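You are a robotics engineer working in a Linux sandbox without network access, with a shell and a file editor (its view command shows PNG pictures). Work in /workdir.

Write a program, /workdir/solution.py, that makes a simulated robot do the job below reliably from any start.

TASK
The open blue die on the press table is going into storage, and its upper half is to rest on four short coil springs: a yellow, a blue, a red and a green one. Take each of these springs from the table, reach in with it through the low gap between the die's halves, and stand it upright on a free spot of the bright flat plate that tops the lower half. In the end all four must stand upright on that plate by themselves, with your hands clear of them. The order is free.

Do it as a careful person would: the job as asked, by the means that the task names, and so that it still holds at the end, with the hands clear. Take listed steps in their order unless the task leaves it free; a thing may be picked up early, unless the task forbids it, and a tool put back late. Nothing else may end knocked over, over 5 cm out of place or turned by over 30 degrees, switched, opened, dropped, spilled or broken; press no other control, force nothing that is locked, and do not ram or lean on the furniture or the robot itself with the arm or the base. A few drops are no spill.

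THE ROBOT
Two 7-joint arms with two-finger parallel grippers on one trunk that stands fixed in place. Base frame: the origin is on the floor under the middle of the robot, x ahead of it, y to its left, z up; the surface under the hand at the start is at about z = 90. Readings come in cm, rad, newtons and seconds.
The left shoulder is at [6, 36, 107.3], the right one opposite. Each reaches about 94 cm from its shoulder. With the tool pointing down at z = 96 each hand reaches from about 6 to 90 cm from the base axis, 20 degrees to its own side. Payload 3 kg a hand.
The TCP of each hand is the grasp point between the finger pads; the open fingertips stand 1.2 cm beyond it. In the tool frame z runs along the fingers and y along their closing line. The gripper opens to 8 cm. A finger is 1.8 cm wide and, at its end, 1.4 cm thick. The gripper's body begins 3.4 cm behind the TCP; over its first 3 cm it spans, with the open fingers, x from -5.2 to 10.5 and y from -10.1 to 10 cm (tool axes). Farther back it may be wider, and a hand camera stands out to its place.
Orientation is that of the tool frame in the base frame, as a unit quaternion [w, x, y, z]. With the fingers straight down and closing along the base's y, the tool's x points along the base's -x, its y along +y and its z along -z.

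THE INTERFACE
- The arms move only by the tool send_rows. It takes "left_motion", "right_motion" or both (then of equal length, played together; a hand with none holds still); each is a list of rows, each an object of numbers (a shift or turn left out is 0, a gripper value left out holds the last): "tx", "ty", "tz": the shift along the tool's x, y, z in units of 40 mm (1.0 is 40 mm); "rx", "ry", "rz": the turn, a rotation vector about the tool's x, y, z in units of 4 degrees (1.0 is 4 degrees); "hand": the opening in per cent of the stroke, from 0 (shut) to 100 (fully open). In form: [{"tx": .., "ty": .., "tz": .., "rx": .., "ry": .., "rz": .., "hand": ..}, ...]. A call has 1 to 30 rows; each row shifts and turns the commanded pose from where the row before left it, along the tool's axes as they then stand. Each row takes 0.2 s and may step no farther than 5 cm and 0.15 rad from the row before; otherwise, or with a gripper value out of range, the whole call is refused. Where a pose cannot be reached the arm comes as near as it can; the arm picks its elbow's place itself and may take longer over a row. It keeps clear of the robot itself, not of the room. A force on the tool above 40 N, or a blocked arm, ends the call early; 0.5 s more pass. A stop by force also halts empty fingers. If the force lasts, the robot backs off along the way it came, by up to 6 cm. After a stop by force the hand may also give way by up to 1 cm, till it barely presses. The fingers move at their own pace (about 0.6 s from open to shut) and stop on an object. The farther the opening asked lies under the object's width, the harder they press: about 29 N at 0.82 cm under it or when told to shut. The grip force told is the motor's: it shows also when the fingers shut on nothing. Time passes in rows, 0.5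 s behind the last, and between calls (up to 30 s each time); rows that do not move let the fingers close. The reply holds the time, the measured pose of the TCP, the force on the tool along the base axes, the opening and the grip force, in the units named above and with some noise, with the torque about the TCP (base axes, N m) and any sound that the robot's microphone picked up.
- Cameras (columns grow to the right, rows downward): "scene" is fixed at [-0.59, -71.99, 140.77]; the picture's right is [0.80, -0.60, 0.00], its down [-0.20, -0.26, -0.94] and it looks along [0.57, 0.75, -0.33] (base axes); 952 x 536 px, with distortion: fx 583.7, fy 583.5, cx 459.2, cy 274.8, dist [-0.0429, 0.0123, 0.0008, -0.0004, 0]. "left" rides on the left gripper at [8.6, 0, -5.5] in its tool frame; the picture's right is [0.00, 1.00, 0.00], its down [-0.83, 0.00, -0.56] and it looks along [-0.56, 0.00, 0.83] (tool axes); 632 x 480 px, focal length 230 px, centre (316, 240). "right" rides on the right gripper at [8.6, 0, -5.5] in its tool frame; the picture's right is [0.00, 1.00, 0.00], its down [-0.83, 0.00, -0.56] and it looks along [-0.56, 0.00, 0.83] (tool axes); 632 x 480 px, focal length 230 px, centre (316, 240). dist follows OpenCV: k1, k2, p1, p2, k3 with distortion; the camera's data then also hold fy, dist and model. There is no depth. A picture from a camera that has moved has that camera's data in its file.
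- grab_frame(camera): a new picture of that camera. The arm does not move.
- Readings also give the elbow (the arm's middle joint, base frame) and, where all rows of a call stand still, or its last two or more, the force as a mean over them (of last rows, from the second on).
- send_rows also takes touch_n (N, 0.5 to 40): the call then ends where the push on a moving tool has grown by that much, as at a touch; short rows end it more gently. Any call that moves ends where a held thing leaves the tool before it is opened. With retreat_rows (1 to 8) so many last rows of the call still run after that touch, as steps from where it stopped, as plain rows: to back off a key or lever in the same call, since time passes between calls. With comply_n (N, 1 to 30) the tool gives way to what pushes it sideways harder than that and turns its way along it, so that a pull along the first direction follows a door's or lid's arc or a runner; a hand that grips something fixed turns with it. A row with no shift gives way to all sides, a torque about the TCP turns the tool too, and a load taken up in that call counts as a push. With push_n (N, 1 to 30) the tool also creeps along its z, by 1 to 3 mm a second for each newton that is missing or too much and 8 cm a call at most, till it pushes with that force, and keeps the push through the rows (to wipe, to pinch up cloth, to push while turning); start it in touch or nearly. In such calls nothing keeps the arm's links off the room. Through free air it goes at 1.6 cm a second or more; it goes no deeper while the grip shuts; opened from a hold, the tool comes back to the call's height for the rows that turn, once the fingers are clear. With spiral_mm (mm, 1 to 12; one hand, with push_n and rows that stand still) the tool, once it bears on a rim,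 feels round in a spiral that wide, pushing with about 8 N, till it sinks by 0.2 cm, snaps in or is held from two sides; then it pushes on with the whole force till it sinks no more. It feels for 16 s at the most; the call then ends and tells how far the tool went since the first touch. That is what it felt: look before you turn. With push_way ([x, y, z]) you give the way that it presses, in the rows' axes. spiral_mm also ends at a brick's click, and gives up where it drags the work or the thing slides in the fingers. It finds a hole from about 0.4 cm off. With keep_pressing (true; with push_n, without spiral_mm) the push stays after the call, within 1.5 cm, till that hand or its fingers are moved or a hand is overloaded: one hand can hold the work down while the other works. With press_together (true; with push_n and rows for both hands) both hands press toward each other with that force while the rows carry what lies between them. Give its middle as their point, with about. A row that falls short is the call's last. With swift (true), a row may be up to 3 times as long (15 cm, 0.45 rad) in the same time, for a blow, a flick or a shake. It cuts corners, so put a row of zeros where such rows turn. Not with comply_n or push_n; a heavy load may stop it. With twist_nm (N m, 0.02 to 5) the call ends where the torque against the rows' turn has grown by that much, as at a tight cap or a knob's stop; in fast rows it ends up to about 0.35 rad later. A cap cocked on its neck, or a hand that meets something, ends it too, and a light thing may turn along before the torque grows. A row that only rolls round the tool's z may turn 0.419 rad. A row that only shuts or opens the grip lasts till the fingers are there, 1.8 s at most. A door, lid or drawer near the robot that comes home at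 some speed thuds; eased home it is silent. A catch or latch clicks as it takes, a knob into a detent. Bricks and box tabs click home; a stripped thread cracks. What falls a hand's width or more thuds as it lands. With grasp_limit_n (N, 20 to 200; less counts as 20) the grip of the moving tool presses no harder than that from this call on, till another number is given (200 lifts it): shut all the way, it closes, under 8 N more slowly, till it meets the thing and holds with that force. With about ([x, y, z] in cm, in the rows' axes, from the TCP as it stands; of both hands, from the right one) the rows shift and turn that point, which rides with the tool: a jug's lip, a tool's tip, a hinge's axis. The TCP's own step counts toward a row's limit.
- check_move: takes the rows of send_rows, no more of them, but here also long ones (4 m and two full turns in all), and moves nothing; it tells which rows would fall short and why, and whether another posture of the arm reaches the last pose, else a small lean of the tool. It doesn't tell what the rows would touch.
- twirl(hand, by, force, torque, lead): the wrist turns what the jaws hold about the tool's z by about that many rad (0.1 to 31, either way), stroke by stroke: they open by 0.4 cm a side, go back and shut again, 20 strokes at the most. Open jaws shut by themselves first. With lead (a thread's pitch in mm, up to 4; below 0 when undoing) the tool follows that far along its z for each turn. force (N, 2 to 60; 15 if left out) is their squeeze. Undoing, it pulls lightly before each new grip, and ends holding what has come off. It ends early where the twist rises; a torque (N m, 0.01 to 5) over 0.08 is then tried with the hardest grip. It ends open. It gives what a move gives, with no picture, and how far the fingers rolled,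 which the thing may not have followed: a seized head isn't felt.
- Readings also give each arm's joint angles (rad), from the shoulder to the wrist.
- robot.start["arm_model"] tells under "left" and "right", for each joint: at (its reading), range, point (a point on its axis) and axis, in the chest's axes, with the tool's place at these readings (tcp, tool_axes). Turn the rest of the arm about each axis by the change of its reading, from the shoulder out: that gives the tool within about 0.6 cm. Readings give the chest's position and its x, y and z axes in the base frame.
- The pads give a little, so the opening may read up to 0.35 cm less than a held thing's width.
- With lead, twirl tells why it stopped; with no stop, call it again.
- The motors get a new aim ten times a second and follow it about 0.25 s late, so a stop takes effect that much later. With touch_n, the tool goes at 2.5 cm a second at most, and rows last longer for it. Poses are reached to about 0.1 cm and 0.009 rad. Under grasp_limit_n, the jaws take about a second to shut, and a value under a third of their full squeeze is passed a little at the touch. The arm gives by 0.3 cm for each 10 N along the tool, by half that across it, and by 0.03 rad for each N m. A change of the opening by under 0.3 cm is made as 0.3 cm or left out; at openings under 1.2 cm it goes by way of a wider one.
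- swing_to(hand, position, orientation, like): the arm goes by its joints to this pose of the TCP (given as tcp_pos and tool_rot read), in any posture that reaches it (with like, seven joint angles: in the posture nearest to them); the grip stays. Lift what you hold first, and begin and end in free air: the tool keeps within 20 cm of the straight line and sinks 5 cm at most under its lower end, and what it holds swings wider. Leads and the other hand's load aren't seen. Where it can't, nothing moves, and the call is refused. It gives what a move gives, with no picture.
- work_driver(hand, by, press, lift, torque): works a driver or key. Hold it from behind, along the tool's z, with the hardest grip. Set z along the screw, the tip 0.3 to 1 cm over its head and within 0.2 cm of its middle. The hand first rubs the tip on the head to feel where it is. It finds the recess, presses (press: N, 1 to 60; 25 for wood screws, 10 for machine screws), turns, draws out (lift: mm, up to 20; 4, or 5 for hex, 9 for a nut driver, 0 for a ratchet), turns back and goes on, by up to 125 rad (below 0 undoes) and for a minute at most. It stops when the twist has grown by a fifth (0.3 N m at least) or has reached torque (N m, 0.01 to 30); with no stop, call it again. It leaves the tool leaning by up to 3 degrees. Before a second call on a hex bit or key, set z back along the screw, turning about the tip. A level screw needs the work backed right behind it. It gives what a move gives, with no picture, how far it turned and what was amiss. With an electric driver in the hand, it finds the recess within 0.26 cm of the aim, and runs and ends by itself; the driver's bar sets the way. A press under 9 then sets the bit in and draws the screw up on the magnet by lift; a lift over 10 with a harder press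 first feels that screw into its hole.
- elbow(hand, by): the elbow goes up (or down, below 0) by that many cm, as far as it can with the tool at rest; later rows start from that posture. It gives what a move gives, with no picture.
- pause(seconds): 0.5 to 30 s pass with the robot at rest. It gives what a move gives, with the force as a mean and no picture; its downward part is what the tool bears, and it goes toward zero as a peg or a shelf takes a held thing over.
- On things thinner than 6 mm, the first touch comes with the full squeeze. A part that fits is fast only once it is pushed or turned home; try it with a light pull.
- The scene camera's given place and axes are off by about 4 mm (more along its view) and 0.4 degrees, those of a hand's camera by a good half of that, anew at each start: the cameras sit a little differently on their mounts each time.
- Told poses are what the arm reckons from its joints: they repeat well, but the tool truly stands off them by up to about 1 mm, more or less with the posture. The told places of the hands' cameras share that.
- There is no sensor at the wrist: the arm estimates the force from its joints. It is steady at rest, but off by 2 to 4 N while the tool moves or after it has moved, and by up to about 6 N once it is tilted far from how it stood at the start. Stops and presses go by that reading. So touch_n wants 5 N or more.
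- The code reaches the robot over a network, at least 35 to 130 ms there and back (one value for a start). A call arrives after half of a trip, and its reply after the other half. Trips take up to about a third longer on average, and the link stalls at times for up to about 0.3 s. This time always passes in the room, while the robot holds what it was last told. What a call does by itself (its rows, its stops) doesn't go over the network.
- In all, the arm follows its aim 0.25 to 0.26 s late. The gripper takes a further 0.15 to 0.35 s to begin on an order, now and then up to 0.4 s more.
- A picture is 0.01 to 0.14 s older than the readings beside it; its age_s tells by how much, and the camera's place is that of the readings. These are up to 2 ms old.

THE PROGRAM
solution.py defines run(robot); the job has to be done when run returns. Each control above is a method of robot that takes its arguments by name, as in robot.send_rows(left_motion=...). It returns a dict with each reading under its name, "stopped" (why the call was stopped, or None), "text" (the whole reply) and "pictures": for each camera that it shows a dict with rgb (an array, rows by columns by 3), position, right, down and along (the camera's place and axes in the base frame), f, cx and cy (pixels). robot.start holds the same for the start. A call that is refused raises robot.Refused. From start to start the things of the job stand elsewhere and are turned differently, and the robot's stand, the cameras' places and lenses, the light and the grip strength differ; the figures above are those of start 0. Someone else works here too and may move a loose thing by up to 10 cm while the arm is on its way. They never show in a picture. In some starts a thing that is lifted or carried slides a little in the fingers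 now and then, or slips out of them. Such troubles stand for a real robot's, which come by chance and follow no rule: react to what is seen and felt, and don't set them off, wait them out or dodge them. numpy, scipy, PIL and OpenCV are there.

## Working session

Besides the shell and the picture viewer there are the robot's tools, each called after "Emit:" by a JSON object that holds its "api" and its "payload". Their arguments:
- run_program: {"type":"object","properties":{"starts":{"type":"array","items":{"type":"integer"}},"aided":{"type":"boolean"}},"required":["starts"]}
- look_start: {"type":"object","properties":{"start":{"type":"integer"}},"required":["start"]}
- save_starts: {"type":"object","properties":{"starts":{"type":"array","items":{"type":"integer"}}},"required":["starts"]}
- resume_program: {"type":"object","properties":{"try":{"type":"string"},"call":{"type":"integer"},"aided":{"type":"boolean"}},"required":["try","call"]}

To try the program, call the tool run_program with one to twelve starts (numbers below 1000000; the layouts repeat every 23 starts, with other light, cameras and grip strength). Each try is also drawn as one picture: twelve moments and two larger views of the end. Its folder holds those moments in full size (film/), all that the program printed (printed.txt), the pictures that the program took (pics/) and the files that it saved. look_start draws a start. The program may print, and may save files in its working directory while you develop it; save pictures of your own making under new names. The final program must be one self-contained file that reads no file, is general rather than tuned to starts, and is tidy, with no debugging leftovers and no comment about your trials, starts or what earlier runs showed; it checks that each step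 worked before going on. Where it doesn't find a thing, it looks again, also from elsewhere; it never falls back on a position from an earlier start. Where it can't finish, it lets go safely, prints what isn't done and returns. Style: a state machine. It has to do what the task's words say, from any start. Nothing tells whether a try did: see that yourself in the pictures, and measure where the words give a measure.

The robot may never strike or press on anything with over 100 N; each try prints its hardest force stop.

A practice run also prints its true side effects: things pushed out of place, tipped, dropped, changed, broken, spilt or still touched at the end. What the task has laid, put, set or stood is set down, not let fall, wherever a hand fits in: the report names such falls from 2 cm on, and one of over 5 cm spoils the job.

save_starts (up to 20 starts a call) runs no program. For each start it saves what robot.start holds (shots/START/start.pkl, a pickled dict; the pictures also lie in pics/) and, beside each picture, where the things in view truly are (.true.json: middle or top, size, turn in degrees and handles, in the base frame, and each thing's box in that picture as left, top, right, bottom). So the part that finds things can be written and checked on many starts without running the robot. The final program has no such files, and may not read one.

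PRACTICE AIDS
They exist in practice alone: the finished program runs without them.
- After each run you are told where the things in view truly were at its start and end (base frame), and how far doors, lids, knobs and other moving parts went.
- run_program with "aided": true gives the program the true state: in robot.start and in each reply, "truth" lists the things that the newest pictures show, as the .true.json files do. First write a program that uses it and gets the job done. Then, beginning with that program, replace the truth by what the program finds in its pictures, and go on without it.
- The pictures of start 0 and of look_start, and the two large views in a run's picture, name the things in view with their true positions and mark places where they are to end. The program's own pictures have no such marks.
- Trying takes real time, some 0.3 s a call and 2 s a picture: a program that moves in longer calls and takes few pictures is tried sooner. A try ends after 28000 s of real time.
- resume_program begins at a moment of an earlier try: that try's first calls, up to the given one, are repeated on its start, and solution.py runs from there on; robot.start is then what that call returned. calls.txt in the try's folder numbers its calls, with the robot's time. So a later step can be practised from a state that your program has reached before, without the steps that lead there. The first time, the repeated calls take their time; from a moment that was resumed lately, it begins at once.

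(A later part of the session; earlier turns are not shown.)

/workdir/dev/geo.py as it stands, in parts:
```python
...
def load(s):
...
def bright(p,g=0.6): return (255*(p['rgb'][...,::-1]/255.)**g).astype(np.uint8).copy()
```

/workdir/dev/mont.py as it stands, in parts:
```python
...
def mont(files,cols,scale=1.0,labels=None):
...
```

```bash
cd /workdir; sed -n '/lift green/,$p' runs/006_start4/trace.txt | cut -c1-200; cat > dev/logs.py <<'E'
import pickle,cv2,numpy as np,glob
def recs(run):
    L=pickle.load(open(f'/workdir/runs/{run}/log.pkl','rb'))['log']
    for r in L:
        r['pic']['rgb']=cv2.imdecode(np.frombuffer(r['png'],np.uint8),1)[...,::-1].copy()
    return L
E
python3 - <<'E'
import sys;sys.path.insert(0,'dev')
from logs import *;from mont import mont;from geo import bright
L=recs('006_start4');S=[r for r in L if r['n']>=74]
cv2.imwrite('dev/a.png',mont([bright(r['pic'],0.7) for r in S],4,0.6,['%d %s'%(r['n'],r['state']) for r in S]))
E
```

```text
== lift green
    80 send_rows l t=135.0 [ 38.77 -24.86 107.72] yaw -20 pitch 30.5 q [ 0.02  0.9   1.51  1.97 -2.03  1.39 -1.33] w 3.59 F [ 2.1  2.6 -0.3]   
    81 look left | [ 73.7   2.9 114.2] t0 | [ 39.4 -25.  107.8] t0 IN[0.64 0.08 0.09] | [ 70.2  -4.  114.2] t0 | [ 70.   10.1 114.2] t0
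== carry green
    82 swing_to  l t=137.9 [ 47.95   2.98 118.58] yaw -0 pitch 29.9 q [-0.91  1.    2.12  2.4  -1.85  1.55 -1.46] w 0.00 F [1.5 2.3 2.3] stopped (left hand): the held thing left the tool  heard: thud,
## Trouble: the left arm did not finish its swing
== survey green
    83 swing_to  l t=139.3 [ 35.09  -3.89 121.85] yaw 0 pitch 30.4 q [-0.67  0.82  2.25  2.33 -1.6   1.76 -1.29] w 0.00 F [1.7 2.2 1.6]   
    84 send_rows l t=140.7 [ 35.09  -3.93 121.88] yaw -0 pitch 30.1 q [-0.67  0.82  2.26  2.33 -1.61  1.76 -1.3 ] w 5.97 F [2.1 1.  3.4]   
    85 look left | [ 73.7   2.9 114.2] t0 | [-0.6 -1.1 75.8] t90 | [ 70.2  -4.  114.2] t0 | [ 70.   10.1 114.2] t0
== choose green
== approach green
    86 swing_to  l t=143.0 [ 1.93 -3.51 93.21] yaw 137 pitch 60.0 q [-0.03  1.29  1.61  2.4  -0.81  1.4  -1.63] w 5.97 F [3.7 1.6 2.6]   
    87 look left | [ 73.7   2.9 114.2] t0 | [-0.6 -1.1 75.8] t90 | [ 70.2  -4.  114.2] t0 | [ 70.   10.1 114.2] t0
    88 send_rows l t=145.3 [ 1.96 -3.51 82.15] yaw 137 pitch 59.8 q [ 0.05  1.33  1.34  2.4  -1.01  1.23 -1.66] w 5.97 F [2.2 2.  3.3]   
    89 look left | [ 73.7   2.9 114.2] t0 | [-0.6 -1.1 75.8] t90 | [ 70.2  -4.  114.2] t0 | [ 70.   10.1 114.2] t0
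    90 send_rows l t=147.1 [-0.62 -1.16 76.22] yaw 138 pitch 60.2 q [ 0.1   1.37  1.18  2.43 -1.16  1.11 -1.6 ] w 5.97 F [1.7 4.  2.4]   
    91 look left | [ 73.7   2.9 114.2] t0 | [-0.6 -1.1 75.8] t90 IN[ 0.42  0.06 -0.03] | [ 70.2  -4.  114.2] t0 | [ 70.   10.1 114.2] t0
== grip green
    92 send_rows l t=149.0 [-0.61 -1.14 76.21] yaw 138 pitch 60.3 q [ 0.1   1.37  1.18  2.44 -1.16  1.11 -1.6 ] w 3.59 F [1.3 4.1 2.6]   
    93 look left | [ 73.7   2.9 114.2] t0 | [-0.6 -1.1 75.8] t90 IN[ 0.41  0.04 -0.02] | [ 70.2  -4.  114.2] t0 | [ 70.   10.1 114.2] t0
== lift green
    94 send_rows l t=151.3 [-0.65 -1.13 90.72] yaw 138 pitch 60.3 q [-0.04  1.29  1.57  2.5  -0.87  1.31 -1.57] w 3.59 F [ 0.8  1.3 -0.2]   
    95 look left | [ 73.7   2.9 114.2] t0 | [-0.6 -1.1 90.3] t90 IN[0.42 0.06 0.01] | [ 70.2  -4.  114.2] t0 | [ 70.   10.1 114.2] t0
== carry green
    96 swing_to  l t=153.9 [ 48.06   3.01 118.53] yaw 0 pitch 30.2 q [-0.91  0.99  2.12  2.4  -1.84  1.55 -1.46] w 3.59 F [0.6 3.2 2. ]   
    97 look left | [ 73.7   2.9 114.2] t0 | [ 48.5   3.1 118.5] t180 IN[ 0.44  0.09 -0.03] | [ 70.2  -4.  114.2] t0 | [ 70.   10.1 114.2] t0
== enter green
    98 send_rows l t=160.3 [ 61.92   3.02 117.04] yaw -0 pitch 29.9 q [-0.79  0.99  1.83  2.11 -2.01  1.34 -1.58] w 3.59 F [0.3 3.2 1.8]   
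    99 look left | [ 73.7   2.9 114.2] t0 | [ 62.4   3.1 117. ] t180 IN[ 0.48  0.08 -0.04] | [ 70.2  -4.  114.2] t0 | [ 70.   10.1 114.2] t0
   100 send_rows l t=163.7 [ 67.26   3.   115.04] yaw 0 pitch 29.9 q [-0.7   1.03  1.71  1.98 -2.08  1.27 -1.62] w 3.59 F [0.9 2.1 1.9]   
   101 look left | [ 73.7   2.9 114.2] t0 | [ 67.7   3.1 115. ] t180 IN[ 0.44  0.1  -0.04] | [ 70.2  -4.  114.2] t0 | [ 70.   10.1 114.2] t0
== set_down green
   102 send_rows l t=166.6 [ 67.32   3.   114.23] yaw -0 pitch 29.8 q [-0.7   1.04  1.7   1.99 -2.1   1.27 -1.61] w 3.59 F [1.  3.3 2.6] stopped in row 11 (left hand): TOUCH  
   103 look left | [ 73.7   2.9 114.2] t0 | [ 67.7   3.1 114.2] t180 IN[ 0.38  0.1  -0.03] | [ 70.2  -4.  114.2] t0 | [ 70.   10.1 114.2] t0
   104 send_rows l t=167.9 [ 67.32   3.   114.23] yaw -0 pitch 29.8 q [-0.7   1.04  1.7   1.99 -2.1   1.27 -1.61] w 6.01 F [0.9 3.3 2.6]   
   105 send_rows l t=171.4 [ 47.99   2.91 118.51] yaw 0 pitch 30.3 q [-0.92  0.98  2.12  2.4  -1.83  1.55 -1.45] w 6.01 F [3.4 2.3 2.3]   
   106 look left | [ 73.7   2.9 114.2] t0 | [ 67.7   3.1 114.2] t180 | [ 70.2  -4.  114.2] t0 | [ 70.   10.1 114.2] t0
== choose green
== inspect green
   107 swing_to  l t=172.7 [ 35.05  -3.95 121.85] yaw 0 pitch 30.2 q [-0.67  0.82  2.25  2.33 -1.61  1.76 -1.29] w 6.01 F [0.5 2.2 3.7]   
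   108 look left | [ 73.7   2.9 114.2] t0 | [ 67.7   3.1 114.2] t180 | [ 70.2  -4.  114.2] t0 | [ 70.   10.1 114.2] t0
## Not done: []
```

View /workdir/dev/a.png

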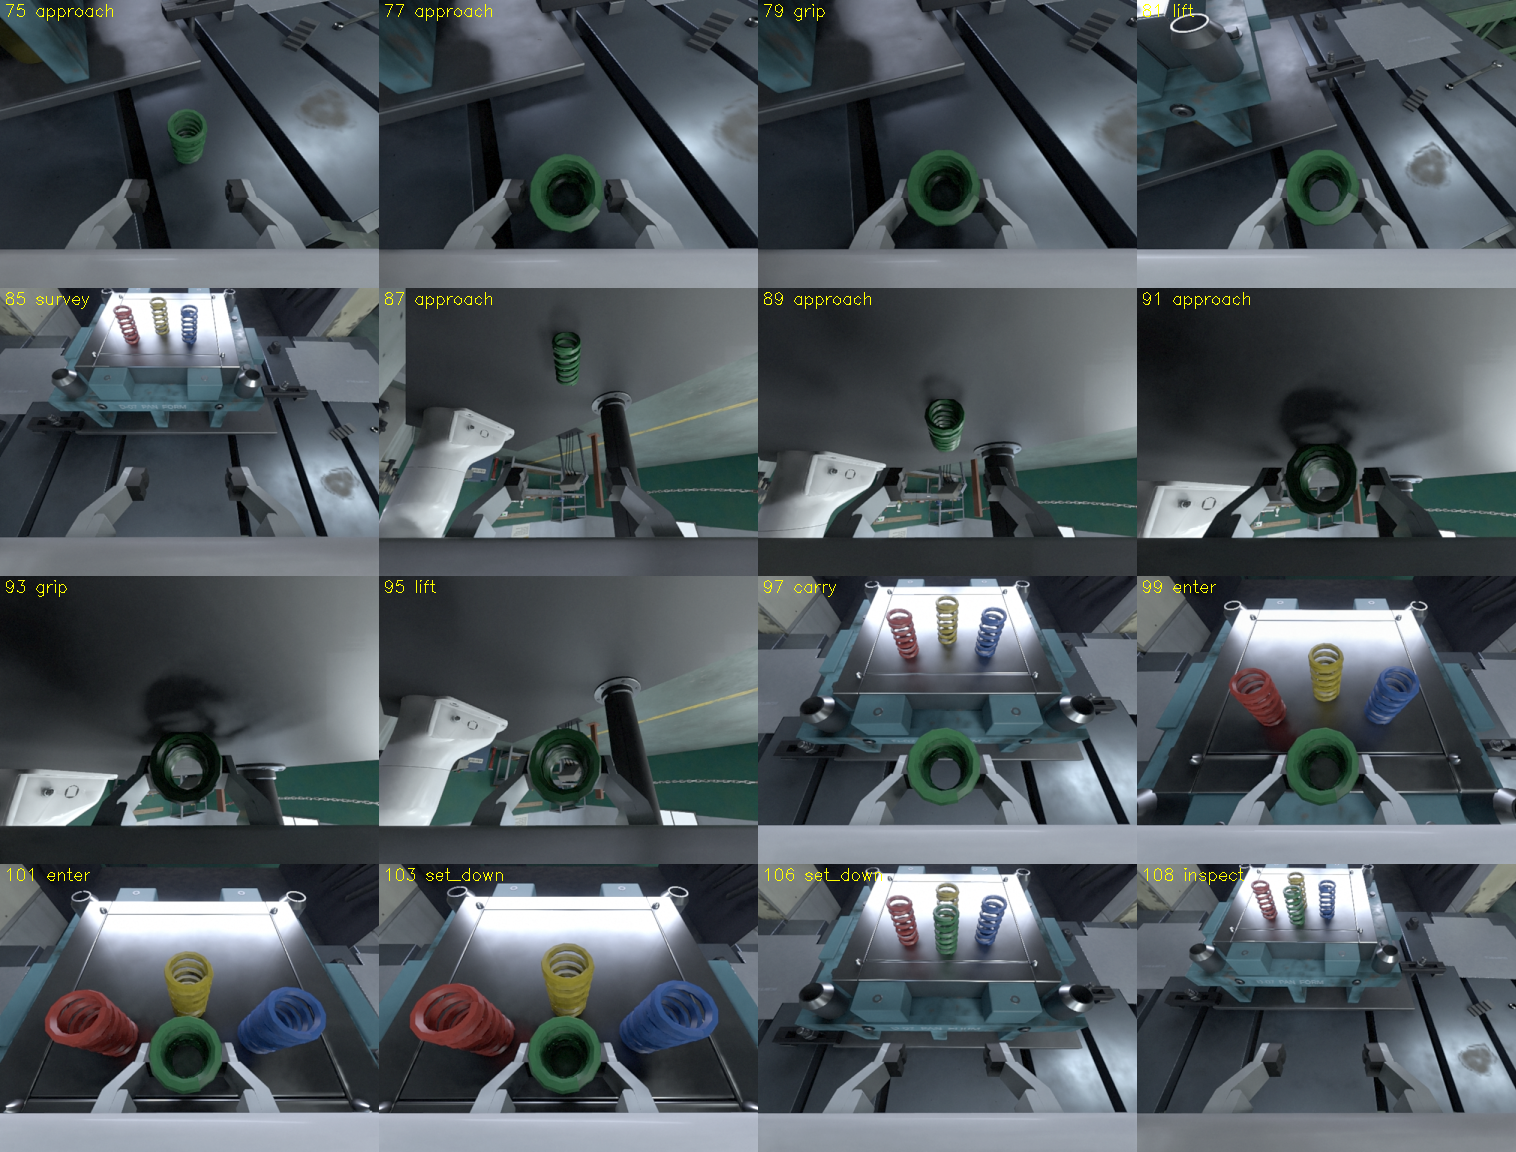

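```bash
cd /workdir; ls -la . dev runs; cat dev/p1_model.py
```

```text
.:
total 64
drwxr-xr-x  7 agent agent  4096 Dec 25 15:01 .
drwxr-xr-x 22 root  root   4096 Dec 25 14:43 ..
drwxr-xr-x  2 agent agent  4096 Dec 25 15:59 dev
drwxr-xr-x  2 agent agent  4096 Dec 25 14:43 pics
drwxr-xr-x 26 agent agent  4096 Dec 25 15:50 runs
drwxr-xr-x 42 agent agent  4096 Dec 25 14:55 shots
-rw-r--r--  1 agent agent 33368 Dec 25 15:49 solution.py
drwxr-xr-x  3 agent agent  4096 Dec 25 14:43 start0

dev:
total 10684
drwxr-xr-x 2 agent agent    4096 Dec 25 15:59 .
drwxr-xr-x 7 agent agent    4096 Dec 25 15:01 ..
-rw-r--r-- 1 agent agent 2265529 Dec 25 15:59 a.png
-rw-r--r-- 1 agent agent 2018663 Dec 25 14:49 b.png
-rw-r--r-- 1 agent agent    1789 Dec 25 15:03 exp.py
-rw-r--r-- 1 agent agent    1195 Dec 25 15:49 exp2.py
-rw-r--r-- 1 agent agent    2262 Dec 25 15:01 exp_common.py
-rw-r--r-- 1 agent agent    1548 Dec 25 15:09 geo.py
-rw-r--r-- 1 agent agent    5362 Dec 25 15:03 kin.py
-rw-r--r-- 1 agent agent     237 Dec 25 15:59 logs.py
-rw-r--r-- 1 agent agent 2746914 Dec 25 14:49 m_right.png
-rw-r--r-- 1 agent agent 3815174 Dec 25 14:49 m_scene.png
-rw-r--r-- 1 agent agent     600 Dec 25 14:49 mont.py
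-rw-r--r-- 1 agent agent   13248 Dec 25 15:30 p1_model.py
-rw-r--r-- 1 agent agent    4260 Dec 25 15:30 p2_plan.py
-rw-r--r-- 1 agent agent    1646 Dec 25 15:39 p3_aided.py
-rw-r--r-- 1 agent agent    9469 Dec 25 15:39 p4_job.py
-rw-r--r-- 1 agent agent    3550 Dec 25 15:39 shim.py

runs:
total 104
drwxr-xr-x 26 agent agent 4096 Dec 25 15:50 .
drwxr-xr-x  7 agent agent 4096 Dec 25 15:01 ..
drwxr-xr-x  4 agent agent 4096 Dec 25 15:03 003_start0
drwxr-xr-x  4 agent agent 4096 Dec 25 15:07 004_start0
drwxr-xr-x  4 agent agent 4096 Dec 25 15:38 005_start0
drwxr-xr-x  4 agent agent 4096 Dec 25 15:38 005_start1
drwxr-xr-x  4 agent agent 4096 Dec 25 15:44 006_start0
drwxr-xr-x  4 agent agent 4096 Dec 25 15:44 006_start10
drwxr-xr-x  4 agent agent 4096 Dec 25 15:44 006_start11
drwxr-xr-x  4 agent agent 4096 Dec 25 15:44 006_start12
drwxr-xr-x  4 agent agent 4096 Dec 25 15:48 006_start2
drwxr-xr-x  4 agent agent 4096 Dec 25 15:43 006_start3
drwxr-xr-x  4 agent agent 4096 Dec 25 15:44 006_start4
drwxr-xr-x  4 agent agent 4096 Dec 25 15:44 006_start5
drwxr-xr-x  4 agent agent 4096 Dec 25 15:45 006_start6
drwxr-xr-x  4 agent agent 4096 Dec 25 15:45 006_start7
drwxr-xr-x  4 agent agent 4096 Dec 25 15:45 006_start8
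drwxr-xr-x  4 agent agent 4096 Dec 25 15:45 006_start9
drwxr-xr-x  4 agent agent 4096 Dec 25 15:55 007_start1
drwxr-xr-x  4 agent agent 4096 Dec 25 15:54 007_start12
drwxr-xr-x  4 agent agent 4096 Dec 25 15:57 007_start14
drwxr-xr-x  4 agent agent 4096 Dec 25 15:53 007_start16
drwxr-xr-x  4 agent agent 4096 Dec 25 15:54 007_start17
drwxr-xr-x  4 agent agent 4096 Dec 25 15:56 007_start3
drwxr-xr-x  4 agent agent 4096 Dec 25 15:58 007_start5
drwxr-xr-x  4 agent agent 4096 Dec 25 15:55 007_start8
"""Stand four coil springs on the bright plate of an open die.

Lengths are in cm and in the base frame unless said otherwise. The hand works with
its camera on top and its fingers 30 degrees below level, so that it fits between
the die's halves.
"""
from collections import namedtuple
from itertools import product

import cv2
import numpy as np
from scipy.optimize import least_squares
from scipy.spatial.distance import cdist
from scipy.spatial.transform import Rotation

Pose = namedtuple("Pose", "pos rot")
Spring = namedtuple("Spring", "centre axis")
UP = np.array([0.0, 0.0, 1.0])

# ---------------------------------------------------------------- the work

COLOURS = ("yellow", "blue", "red", "green")
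RADIUS, LENGTH = 1.95, 6.4
TABLE_Z, PLATE_Z = 90.0, 111.0
PAD = np.array([13.2, 14.0])
SPOT_ROWS = ([(-4.4, 0.0)], [(-7.9, -7.0), (-7.9, 7.0)], [(-10.4, 0.0)])

# The press as boxes (x from, to, y from, to, z from, to) around the die's middle.
PRESS = np.array([
    (-53, 60, -150, 150, 0, TABLE_Z),        # table
    (-25.5, 25.5, -38, 31, 90, 92),          # base plate
    (-25, -18.5, 27, 48, 90, 98),            # clamp
    (-11, -4.5, -52, -33, 90, 98),           # clamp
    (-23.3, 23.3, -27, 27, 92, 105.5),       # lower shoe
    (-23.3, 23.3, -24, 24, 100, PLATE_Z),    # plate, heel blocks and bushings
    (-14.8, -12.8, 14, 16, 111, 112.4),      # nest pin
    (-14.8, -12.8, -16, -14, 111, 112.4),    # nest pin
    (-12.3, 12.3, -15.5, 15.5, 128.9, 136),  # punch
    (-22, -17, 18, 23, 124, 136),            # guide pin
    (-22, -17, -23, -18, 124, 136),          # guide pin
    (-23, 23, -27, 27, 134.8, 150),          # upper shoe
    (-24, 24, 28, 60, 133, 150),             # ram clamp
    (-24, 24, -60, -28, 133, 150),           # ram clamp
    (-28, 60, -90, 90, 144.5, 250),          # ram
])

# ---------------------------------------------------------------- the hand

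PITCH = np.radians(30)
GRIP_HEIGHT = 3.2   # of the TCP over the spring's foot
GRIP_SHORT = 0.35   # the TCP stays short of the spring's axis, so that the palm is clear
OPENING = 6.0


def heading(yaw):
    return np.array([np.cos(yaw), np.sin(yaw), 0.0])


def hand_axes(forward, up=UP, pitch=PITCH):
    """Tool axes with the camera toward `up` and the fingers pitched away from it."""
    x = up * np.cos(pitch) + forward * np.sin(pitch)
    z = forward * np.cos(pitch) - up * np.sin(pitch)
    return np.column_stack([x, np.cross(z, x), z])


def box_points(*spans, step=1.7):
    axes = [np.linspace(a, b, int(np.ceil((b - a) / step)) + 1) for a, b in spans]
    points = np.array(list(product(*axes)))
    return points[np.isclose(points[:, :, None], spans).any(2).sum(1) >= 2]


def hand_points(opening):
    """Points on the edges of the gripper and its camera, in the tool frame."""
    half = opening / 2
    finger = np.vstack([box_points((-0.9, 0.9), (half, half + 1.4), (-1, 1.2)),
                        box_points((-1, 1), (half + 0.5, half + 2.7), (-3.4, -1.5))])
    camera = [(x, y, z) for y in (-2.2, 0, 2.2)
              for x, z in ((10.9, -7.1), (9.6, -5.2), (7.6, -6.5), (8.9, -8.5), (5, -6))]
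    return np.vstack([finger, finger * (1, -1, 1), camera,
                      box_points((-2.2, 1.6), (-10.1, 10.1), (-6, -3.4)),
                      box_points((-3.1, 3.1), (-10.1, 10.1), (-10.5, -7)),
                      box_points((-5.2, -3), (-2.2, 2.2), (-8.3, -4.7))])


def rim_points(spring, count=48):
    """Points on the two end circles of a spring."""
    u = np.cross(spring.axis, UP if abs(spring.axis[2]) < 0.7 else heading(0))
    u /= np.linalg.norm(u)
    turn = np.linspace(0, 2 * np.pi, count, endpoint=False)[:, None]
    ring = spring.centre + RADIUS * (np.cos(turn) * u + np.sin(turn) * np.cross(spring.axis, u))
    return np.vstack([ring + spring.axis * LENGTH / 2, ring - spring.axis * LENGTH / 2])


LEVEL = hand_axes(heading(0))
SEATED = Spring(LEVEL.T @ (GRIP_SHORT, 0, LENGTH / 2 - GRIP_HEIGHT), LEVEL.T @ UP)

# ---------------------------------------------------------------- the arms
# The model is that of the right arm; the left one is its mirror image.

SHOULDER = np.array([6.0, -36.0, 107.3])
UPPER_ARM, FOREARM, CRANK, WRIST, REACH = 31.6, 38.4, 8.25, 8.8, 20.7
QUARTER = np.pi / 2
LINKS = ((0, 0, 0), (0, 0, -QUARTER), (0, UPPER_ARM, QUARTER), (CRANK, 0, QUARTER),
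         (-CRANK, FOREARM, -QUARTER), (0, 0, QUARTER), (WRIST, 0, QUARTER), (0, REACH, 0))
JOINT_SIGN = np.array([1, 1, 1, -1, 1, -1, 1])
JOINT_ZERO = np.array([0, 0, 0, 0, 0, np.pi, np.pi / 4])
TOOL_ROLL = 0.75 * np.pi
JOINT_LOW = np.array([-2.86, -1.72, -2.86, 0.45, -2.86, -0.57, -3.64])
JOINT_HIGH = np.array([2.86, 1.72, 2.86, 2.9, 2.86, 2.8, 2.07])
# From beside the table, fingers down, to the front of the die, camera on top.
STATIONS = np.array([(0.15, -0.88, -0.45, 1.95, -0.38, 1.99, -0.31),
                     (-0.29, -0.33, 1.57, 1.63, -1.1, 2.03, -0.75),
                     (-0.65, 0.84, 2.25, 2.33, -1.62, 1.78, -1.3)])
PARK_POSTURE, FRONT_POSTURE = STATIONS[0], STATIONS[-1]

# Balls that cover the links: link, x, y, z in the link's frame, radius.
BALLS = np.array([
    (0, 0, 0, -22, 9), (0, 0, 0, -12, 7), (1, 0, 0, 6, 6.5), (1, 0, 0, -6, 6.5),
    (1, 0, -12, 0, 6), (1, 0, -19, 0, 6), (2, 0, 0, -7, 6), (2, 8.25, 5.5, 0, 5.8),
    (3, 0, 0, 5.5, 5.8), (3, 0, 0, 0, 5.8), (3, -8.25, 7, 0, 6), (3, -8.25, 13, 0, 6),
    (4, 0, 0, -21, 5.8), (4, 0, 4.5, -17, 4.5), (4, 0, 8, -12, 3.5), (4, 0, 9, -7, 3.5),
    (4, 0, 8.2, 0, 5), (4, 0, 4, 0, 5), (5, 0, 0, 0.5, 5.2), (5, 4.4, 0, 0.5, 5.2),
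    (5, 8.8, 3.5, 0, 4.9), (5, 8.8, -1.2, 0, 4.9), (6, 0, 0, 7, 4.6), (6, 4, 4, 8.3, 3),
    (6, 6, 6, 8.3, 2.6)])
BALL_LINK, BALL_RADIUS = BALLS[:, 0].astype(int), BALLS[:, 4]


def link_frames(joints):
    """Frames of the seven links and the tool for each row of joint readings."""
    angles = np.column_stack([joints * JOINT_SIGN + JOINT_ZERO, np.full(len(joints), TOOL_ROLL)])
    frame = np.eye(4)
    frame[:3, 3] = SHOULDER
    frames = []
    for (a, d, twist), angle in zip(LINKS, angles.T):
        c, s, ct, st = np.cos(angle), np.sin(angle), np.cos(twist), np.sin(twist)
        step = np.zeros((len(joints), 4, 4))
        step[:, :3, 0] = np.column_stack([c, s * ct, s * st])
        step[:, :3, 1] = np.column_stack([-s, c * ct, c * st])
        step[:, :, 2:] = [(0, a), (-st, -d * st), (ct, d * ct), (0, 1)]
        frame = frame @ step
        frames.append(frame)
    return np.stack(frames, 1)


def dot(a, b):
    return (a * b).sum(-1, keepdims=True)


def limit_margin(joints):
    return np.minimum(joints - JOINT_LOW, JOINT_HIGH - joints).min(-1)


def interpolate(start, end, step, turn=0.1):
    """Poses on the straight way from one pose to another, without the first."""
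    spin = Rotation.from_matrix(start.rot.T @ end.rot).as_rotvec()
    shift = end.pos - start.pos
    count = int(max(np.linalg.norm(shift) / step, np.linalg.norm(spin) / turn)) + 1
    return [Pose(start.pos + shift * k, start.rot @ Rotation.from_rotvec(spin * k).as_matrix())
            for k in np.arange(1, count + 1) / count]


def trace(poses, step):
    """Poses all along a way of straight pieces."""
    return [poses[0]] + [p for a, b in zip(poses, poses[1:]) for p in interpolate(a, b, step)]


class Arm:
    """Kinematics of one arm."""

    def __init__(self, side):
        self.side = side
        self.flip = np.array([1, 1 if side == "right" else -1, 1])

    def mirrored(self, pose):
        return Pose(pose.pos * self.flip, pose.rot * np.outer(self.flip, self.flip))

    def tool_poses(self, joints):
        return [self.mirrored(Pose(f[:3, 3], f[:3, :3])) for f in link_frames(joints)[:, -1]]

    def balls(self, joints):
        frames = link_frames(joints)[:, BALL_LINK, :3]
        return (np.einsum("nkij,kj->nki", frames[..., :3], BALLS[:, 1:4]) + frames[..., 3]) * self.flip

    def postures(self, pose, count=600):
        """Joint readings that reach a pose, found by scanning the last joint."""
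        pos, rot = self.mirrored(pose)
        q7 = np.linspace(-2.86, 2.86, count)[:, None]
        x6 = np.cos(q7 + TOOL_ROLL) * rot[:, 0] - np.sin(q7 + TOOL_ROLL) * rot[:, 1]
        y6 = -rot[:, 2]
        line = pos + REACH * y6 - WRIST * x6 - SHOULDER
        span = np.sqrt(dot(line, line))
        line = line / span
        upper, lower = np.hypot(UPPER_ARM, CRANK), np.hypot(FOREARM, CRANK)
        found = []
        with np.errstate(invalid="ignore"):
            q4 = (np.arccos((upper**2 + lower**2 - span**2) / (2 * upper * lower))
                  + np.arctan2(UPPER_ARM, CRANK) + np.arctan2(FOREARM, CRANK) - 2 * np.pi)
            cone = np.arccos((lower**2 + span**2 - upper**2) / (2 * lower * span)) + np.arctan2(CRANK, FOREARM)
            u, v = dot(line, x6), dot(line, y6)
            for branch in (1, -1):
                q6 = (np.arctan2(u, v) + branch * np.arccos(np.cos(cone) / np.hypot(u, v))) % (2 * np.pi)
                z5, x5 = np.sin(q6) * x6 + np.cos(q6) * y6, np.cos(q6) * x6 - np.sin(q6) * y6
                x4 = (dot(line, z5) * z5 - line) / np.sin(cone)
                q5 = np.arctan2(-dot(x5, np.cross(x4, z5)), dot(x5, x4))
                x3, z3 = np.cos(q4) * x4 - np.sin(q4) * z5, np.sin(q4) * x4 + np.cos(q4) * z5
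                for lean in (1, -1):
                    q1 = np.arctan2(lean * z3[:, 1:2], lean * z3[:, :1])
                    q2 = lean * np.arccos(z3[:, 2:])
                    z2 = np.hstack([-np.sin(q1), np.cos(q1), 0 * q1])
                    q3 = np.arctan2(dot(x3, z2), dot(x3, np.cross(z2, z3)))
                    found.append(np.hstack([q1, q2, q3, q4, q5, q6, q7]))
            joints = (np.vstack(found) - JOINT_ZERO) * JOINT_SIGN
            joints = joints[limit_margin(joints) > 0]
        return joints[np.unique(np.round(joints[:, :3] / 0.2), axis=0, return_index=True)[1]]

    def follow(self, joints, poses):
        """The postures that rows through the poses lead to, from each given posture."""
        track = []
        for pos, rot in map(self.mirrored, poses):
            for _ in range(2):
                frames = link_frames(joints)
                tool = frames[:, -1]
                axes = frames[:, :7, :3, 2] * JOINT_SIGN[:, None]
                levers = tool[:, None, :3, 3] - frames[:, :7, :3, 3]
                jacobian = np.concatenate([np.cross(axes, levers), axes], 2)
                spin = Rotation.from_matrix(rot @ tool[:, :3, :3].transpose(0, 2, 1)).as_rotvec()
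                error = np.hstack([pos - tool[:, :3, 3], spin])[..., None]
                joints = joints + (jacobian @ np.linalg.solve(
                    jacobian.transpose(0, 2, 1) @ jacobian + 1e-6 * np.eye(6), error))[..., 0]
            track.append(joints)
        return np.stack(track, 1)


# ---------------------------------------------------------------- clearances

class Die(namedtuple("Die", "x y yaw")):
    """Where the die stands; its own frame keeps the base's heights."""

    @property
    def rot(self):
        return np.column_stack([heading(self.yaw), heading(self.yaw + QUARTER), UP])

    def to_base(self, points):
        return np.asarray(points) @ self.rot.T + (self.x, self.y, 0)

    def to_own(self, points):
        return (np.asarray(points) - (self.x, self.y, 0)) @ self.rot


def outside(excess):
    return np.linalg.norm(np.maximum(excess, 0), axis=0) + np.minimum(excess.max(0), 0)


def spring_gap(points, spring):
    offset = points - spring.centre
    along = offset @ spring.axis
    across = np.linalg.norm(offset - np.outer(along, spring.axis), axis=1)
    return outside(np.array([across - RADIUS, np.abs(along) - LENGTH / 2]))


class Room:
    """What one arm has to keep clear of: the press, some springs and the other arm."""

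    def __init__(self, arm, die, springs, other_balls):
        self.arm, self.die, self.springs, self.other_balls = arm, die, list(springs), other_balls

    def gap(self, points):
        flat = points.reshape(-1, 3)
        gaps = (cdist(flat, self.other_balls) - BALL_RADIUS).min(1) - 1
        own = np.ascontiguousarray(self.die.to_own(flat).T)
        for box in PRESS:
            gaps = np.minimum(gaps, outside(np.maximum(box[0::2, None] - own, own - box[1::2, None])))
        for spring in self.springs:
            gaps = np.minimum(gaps, spring_gap(flat, spring) - 0.3)
        return gaps.reshape(points.shape[:-1])

    def hand_gap(self, poses, points):
        return self.gap(np.array([points @ rot.T + pos for pos, rot in poses])).min()

    def arm_gap(self, joints):
        """Least clearance of the links for each posture, the arm's own shoulder included."""
        balls = self.arm.balls(joints)
        moving, inner, outer = BALL_LINK > 1, BALL_LINK < 2, BALL_LINK > 3
        gaps = (self.gap(balls[:, moving]) - BALL_RADIUS[moving]).min(1)
        to_self = np.linalg.norm(balls[:, outer, None] - balls[:, None, inner], axis=-1)
        return np.minimum(gaps, (to_self - BALL_RADIUS[outer, None] - BALL_RADIUS[inner]).min((1, 2)))

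    def swing_gap(self, start, end, points):
        joints = np.linspace(start, end, int(np.abs(end - start).max() / 0.06) + 2)[1:]
        return min(self.arm_gap(joints).min(), self.hand_gap(self.arm.tool_poses(joints), points))
```

```bash
cd /workdir; cat dev/p2_plan.py; cat dev/p3_aided.py
```

```text
# ---------------------------------------------------------------- planning

Plan = namedtuple("Plan", "quality way posture")
NO_PLAN = Plan(-np.inf, None, None)
ROOMY = 0.8
OPEN_HAND = hand_points(OPENING)
FULL_HAND = np.vstack([OPEN_HAND, rim_points(SEATED, 12)])
CARRY_Z = 115.05   # of the TCP under the punch
GATE_Z = 118.5     # of the TCP in front of it


def is_upright(spring):
    return abs(spring.axis[2]) > 0.9


def best(plans):
    """The first plan that has room enough, else the one with most."""
    chosen = NO_PLAN
    for plan in plans:
        if plan.quality > chosen.quality:
            chosen = plan
        if chosen.quality > ROOMY:
            break
    return chosen


def swing_quality(room, start, end, points):
    """Clearance of a swing by the joints; none where the robot would take another way."""
    line = link_frames(np.linspace(start, end, 12))[:, -1, :3, 3]
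    sag = min(line[0, 2], line[-1, 2]) - line[:, 2].min()
    bow = np.linalg.norm(line - np.linspace(line[0], line[-1], 12), axis=1).max()
    return min(room.swing_gap(start, end, points), 2 * (4.8 - sag), 19 - bow)


def plan_way(room, way, points):
    """Rates a way of straight pieces, and picks the posture to begin it in.

    A quality near 1 means that hand, links and joints all have room to spare; at 0 they have none.
    """
    poses = trace(way[::-1], 3)
    hand = room.hand_gap(poses, points) / 0.7
    joints = room.arm.postures(way[-1]) if hand > 0 else np.empty((0, 7))
    joints = joints[(np.abs(joints - FRONT_POSTURE).max(1) < 2.2) & (joints[:, 1] > 0.15)]
    if len(joints) == 0:
        return NO_PLAN
    track = room.arm.follow(joints, poses)
    links = room.arm_gap(track.reshape(-1, 7)).reshape(len(joints), -1).min(1) / 4
    spare = np.minimum(np.minimum(links, limit_margin(track).min(1) / 0.3), min(hand, 1))
    quality = spare - 0.08 * np.linalg.norm(track[:, -1] - FRONT_POSTURE, axis=1)
    posture = track[quality.argmax(), -1]
    if quality.max() < 0:
        return NO_PLAN
    return Plan(min(quality.max(), swing_quality(room, FRONT_POSTURE, posture, FULL_HAND) / 2.5), way, posture)


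def fan(widest, step):
    """Angles up to so many degrees either way, the smallest first."""
    return np.radians(sorted(range(-widest, widest + 1, step), key=abs))


def pick_way(spring, rot):
    """Hover, pre-grasp and grasp poses that seat the spring between the fingers."""
    grasp = spring.centre - rot @ SEATED.centre
    before = grasp - 7 * rot[:, 2]
    return [Pose(before + 11 * UP, rot), Pose(before, rot), Pose(grasp, rot)]


def plan_pick(room, spring):
    if is_upright(spring):
        turns = [hand_axes(heading(yaw)) for yaw in fan(70, 10)]
    else:
        turns = [hand_axes(-UP, end * spring.axis) for end in (1, -1)]
    return best(plan_way(room, pick_way(spring, rot), OPEN_HAND) for rot in turns)


def place_way(die, spot, yaw):
    """Poses from the front of the die to just over a spot of its plate."""
    rot = hand_axes(heading(die.yaw + yaw))
    stops = ((-30, GATE_Z), (-16, GATE_Z - 1.5), (-15, CARRY_Z), (spot[0] - GRIP_SHORT, CARRY_Z))
    return [Pose(die.to_base((x, spot[1] + (x - spot[0]) * np.tan(yaw), z)), rot) for x, z in stops]


def plan_place(room, spots):
    return best(plan_way(room, place_way(room.die, spot, yaw), FULL_HAND)
                for yaw in fan(25, 5) for spot in spots)


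def free_spots(die, standing):
    """The free spots of the hindmost row that has any."""
    taken = [die.to_own(spring.centre)[:2] for spring in standing]
    for row in SPOT_ROWS:
        spots = [spot for spot in row if all(np.linalg.norm(other - spot) > 4.8 for other in taken)]
        if spots:
            return spots
    return []


def plan_route(room, start, end, points):
    """Postures to swing through: the shortest route with room to spare, else the one with most."""
    routes = [[]] + [[station] for station in STATIONS[:0:-1]] + [list(STATIONS[1:]), list(STATIONS[:0:-1])]
    rated = []
    for route in routes:
        legs = zip([start] + route, route + [end])
        rated.append((min(swing_quality(room, a, b, points) for a, b in legs), route + [end]))
        if rated[-1][0] > 2.5:
            break
    return max(rated, key=lambda entry: entry[0])


class View:
    def __init__(self, picture, pose, width):
        self.picture, self.pose, self.width = picture, pose, width
        self.truth = picture.get("truth") or TRUTH0[0]


TRUTH0 = [None]
KNOWN = {}


def true_springs(truth):
    """colour -> truth entry, by nearest earlier place"""
    from scipy.optimize import linear_sum_assignment
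    ts = [t for t in truth if t["name"] == "short die spring"]
    if not KNOWN:
        for c, t in zip(COLOURS, sorted(ts, key=lambda t: -t["centre"][1])):
            KNOWN[c] = np.array(t["centre"])
    if not ts:
        return {}
    cost = np.array([[min(np.linalg.norm(KNOWN[c] - t["centre"]), 15) ** 0.5 for t in ts] for c in COLOURS])
    if HELD[0]:
        cost[COLOURS.index(HELD[0])] = np.minimum(cost[COLOURS.index(HELD[0])], 2)
    out = {}
    for i, j in zip(*linear_sum_assignment(cost)):
        out[COLOURS[i]] = ts[j]
        KNOWN[COLOURS[i]] = np.array(ts[j]["centre"])
    return out


HELD = [None]


def find_die(views):
    t = [t for t in views[0].truth if t["name"] == "die nest"][0]
    return Die(t["top"][0], t["top"][1], 0.0)


def find_spring(view, colour, die):
    t = true_springs(view.truth).get(colour)
    if t is None:
        return None
    if t["tilt"] > 20 and t["tilt"] < 160:
        return Spring(np.array(t["centre"]), heading(np.radians(t["yaw"] + 90)))
    return Spring(np.array(t["centre"]), UP)


def held_spring(view, colour):
    t = true_springs(view.truth).get(colour)
    if t is None or np.linalg.norm(view.pose.pos - t["centre"]) > 4:
        return None
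    return Spring(view.pose.rot.T @ (t["centre"] - view.pose.pos), SEATED.axis)
```

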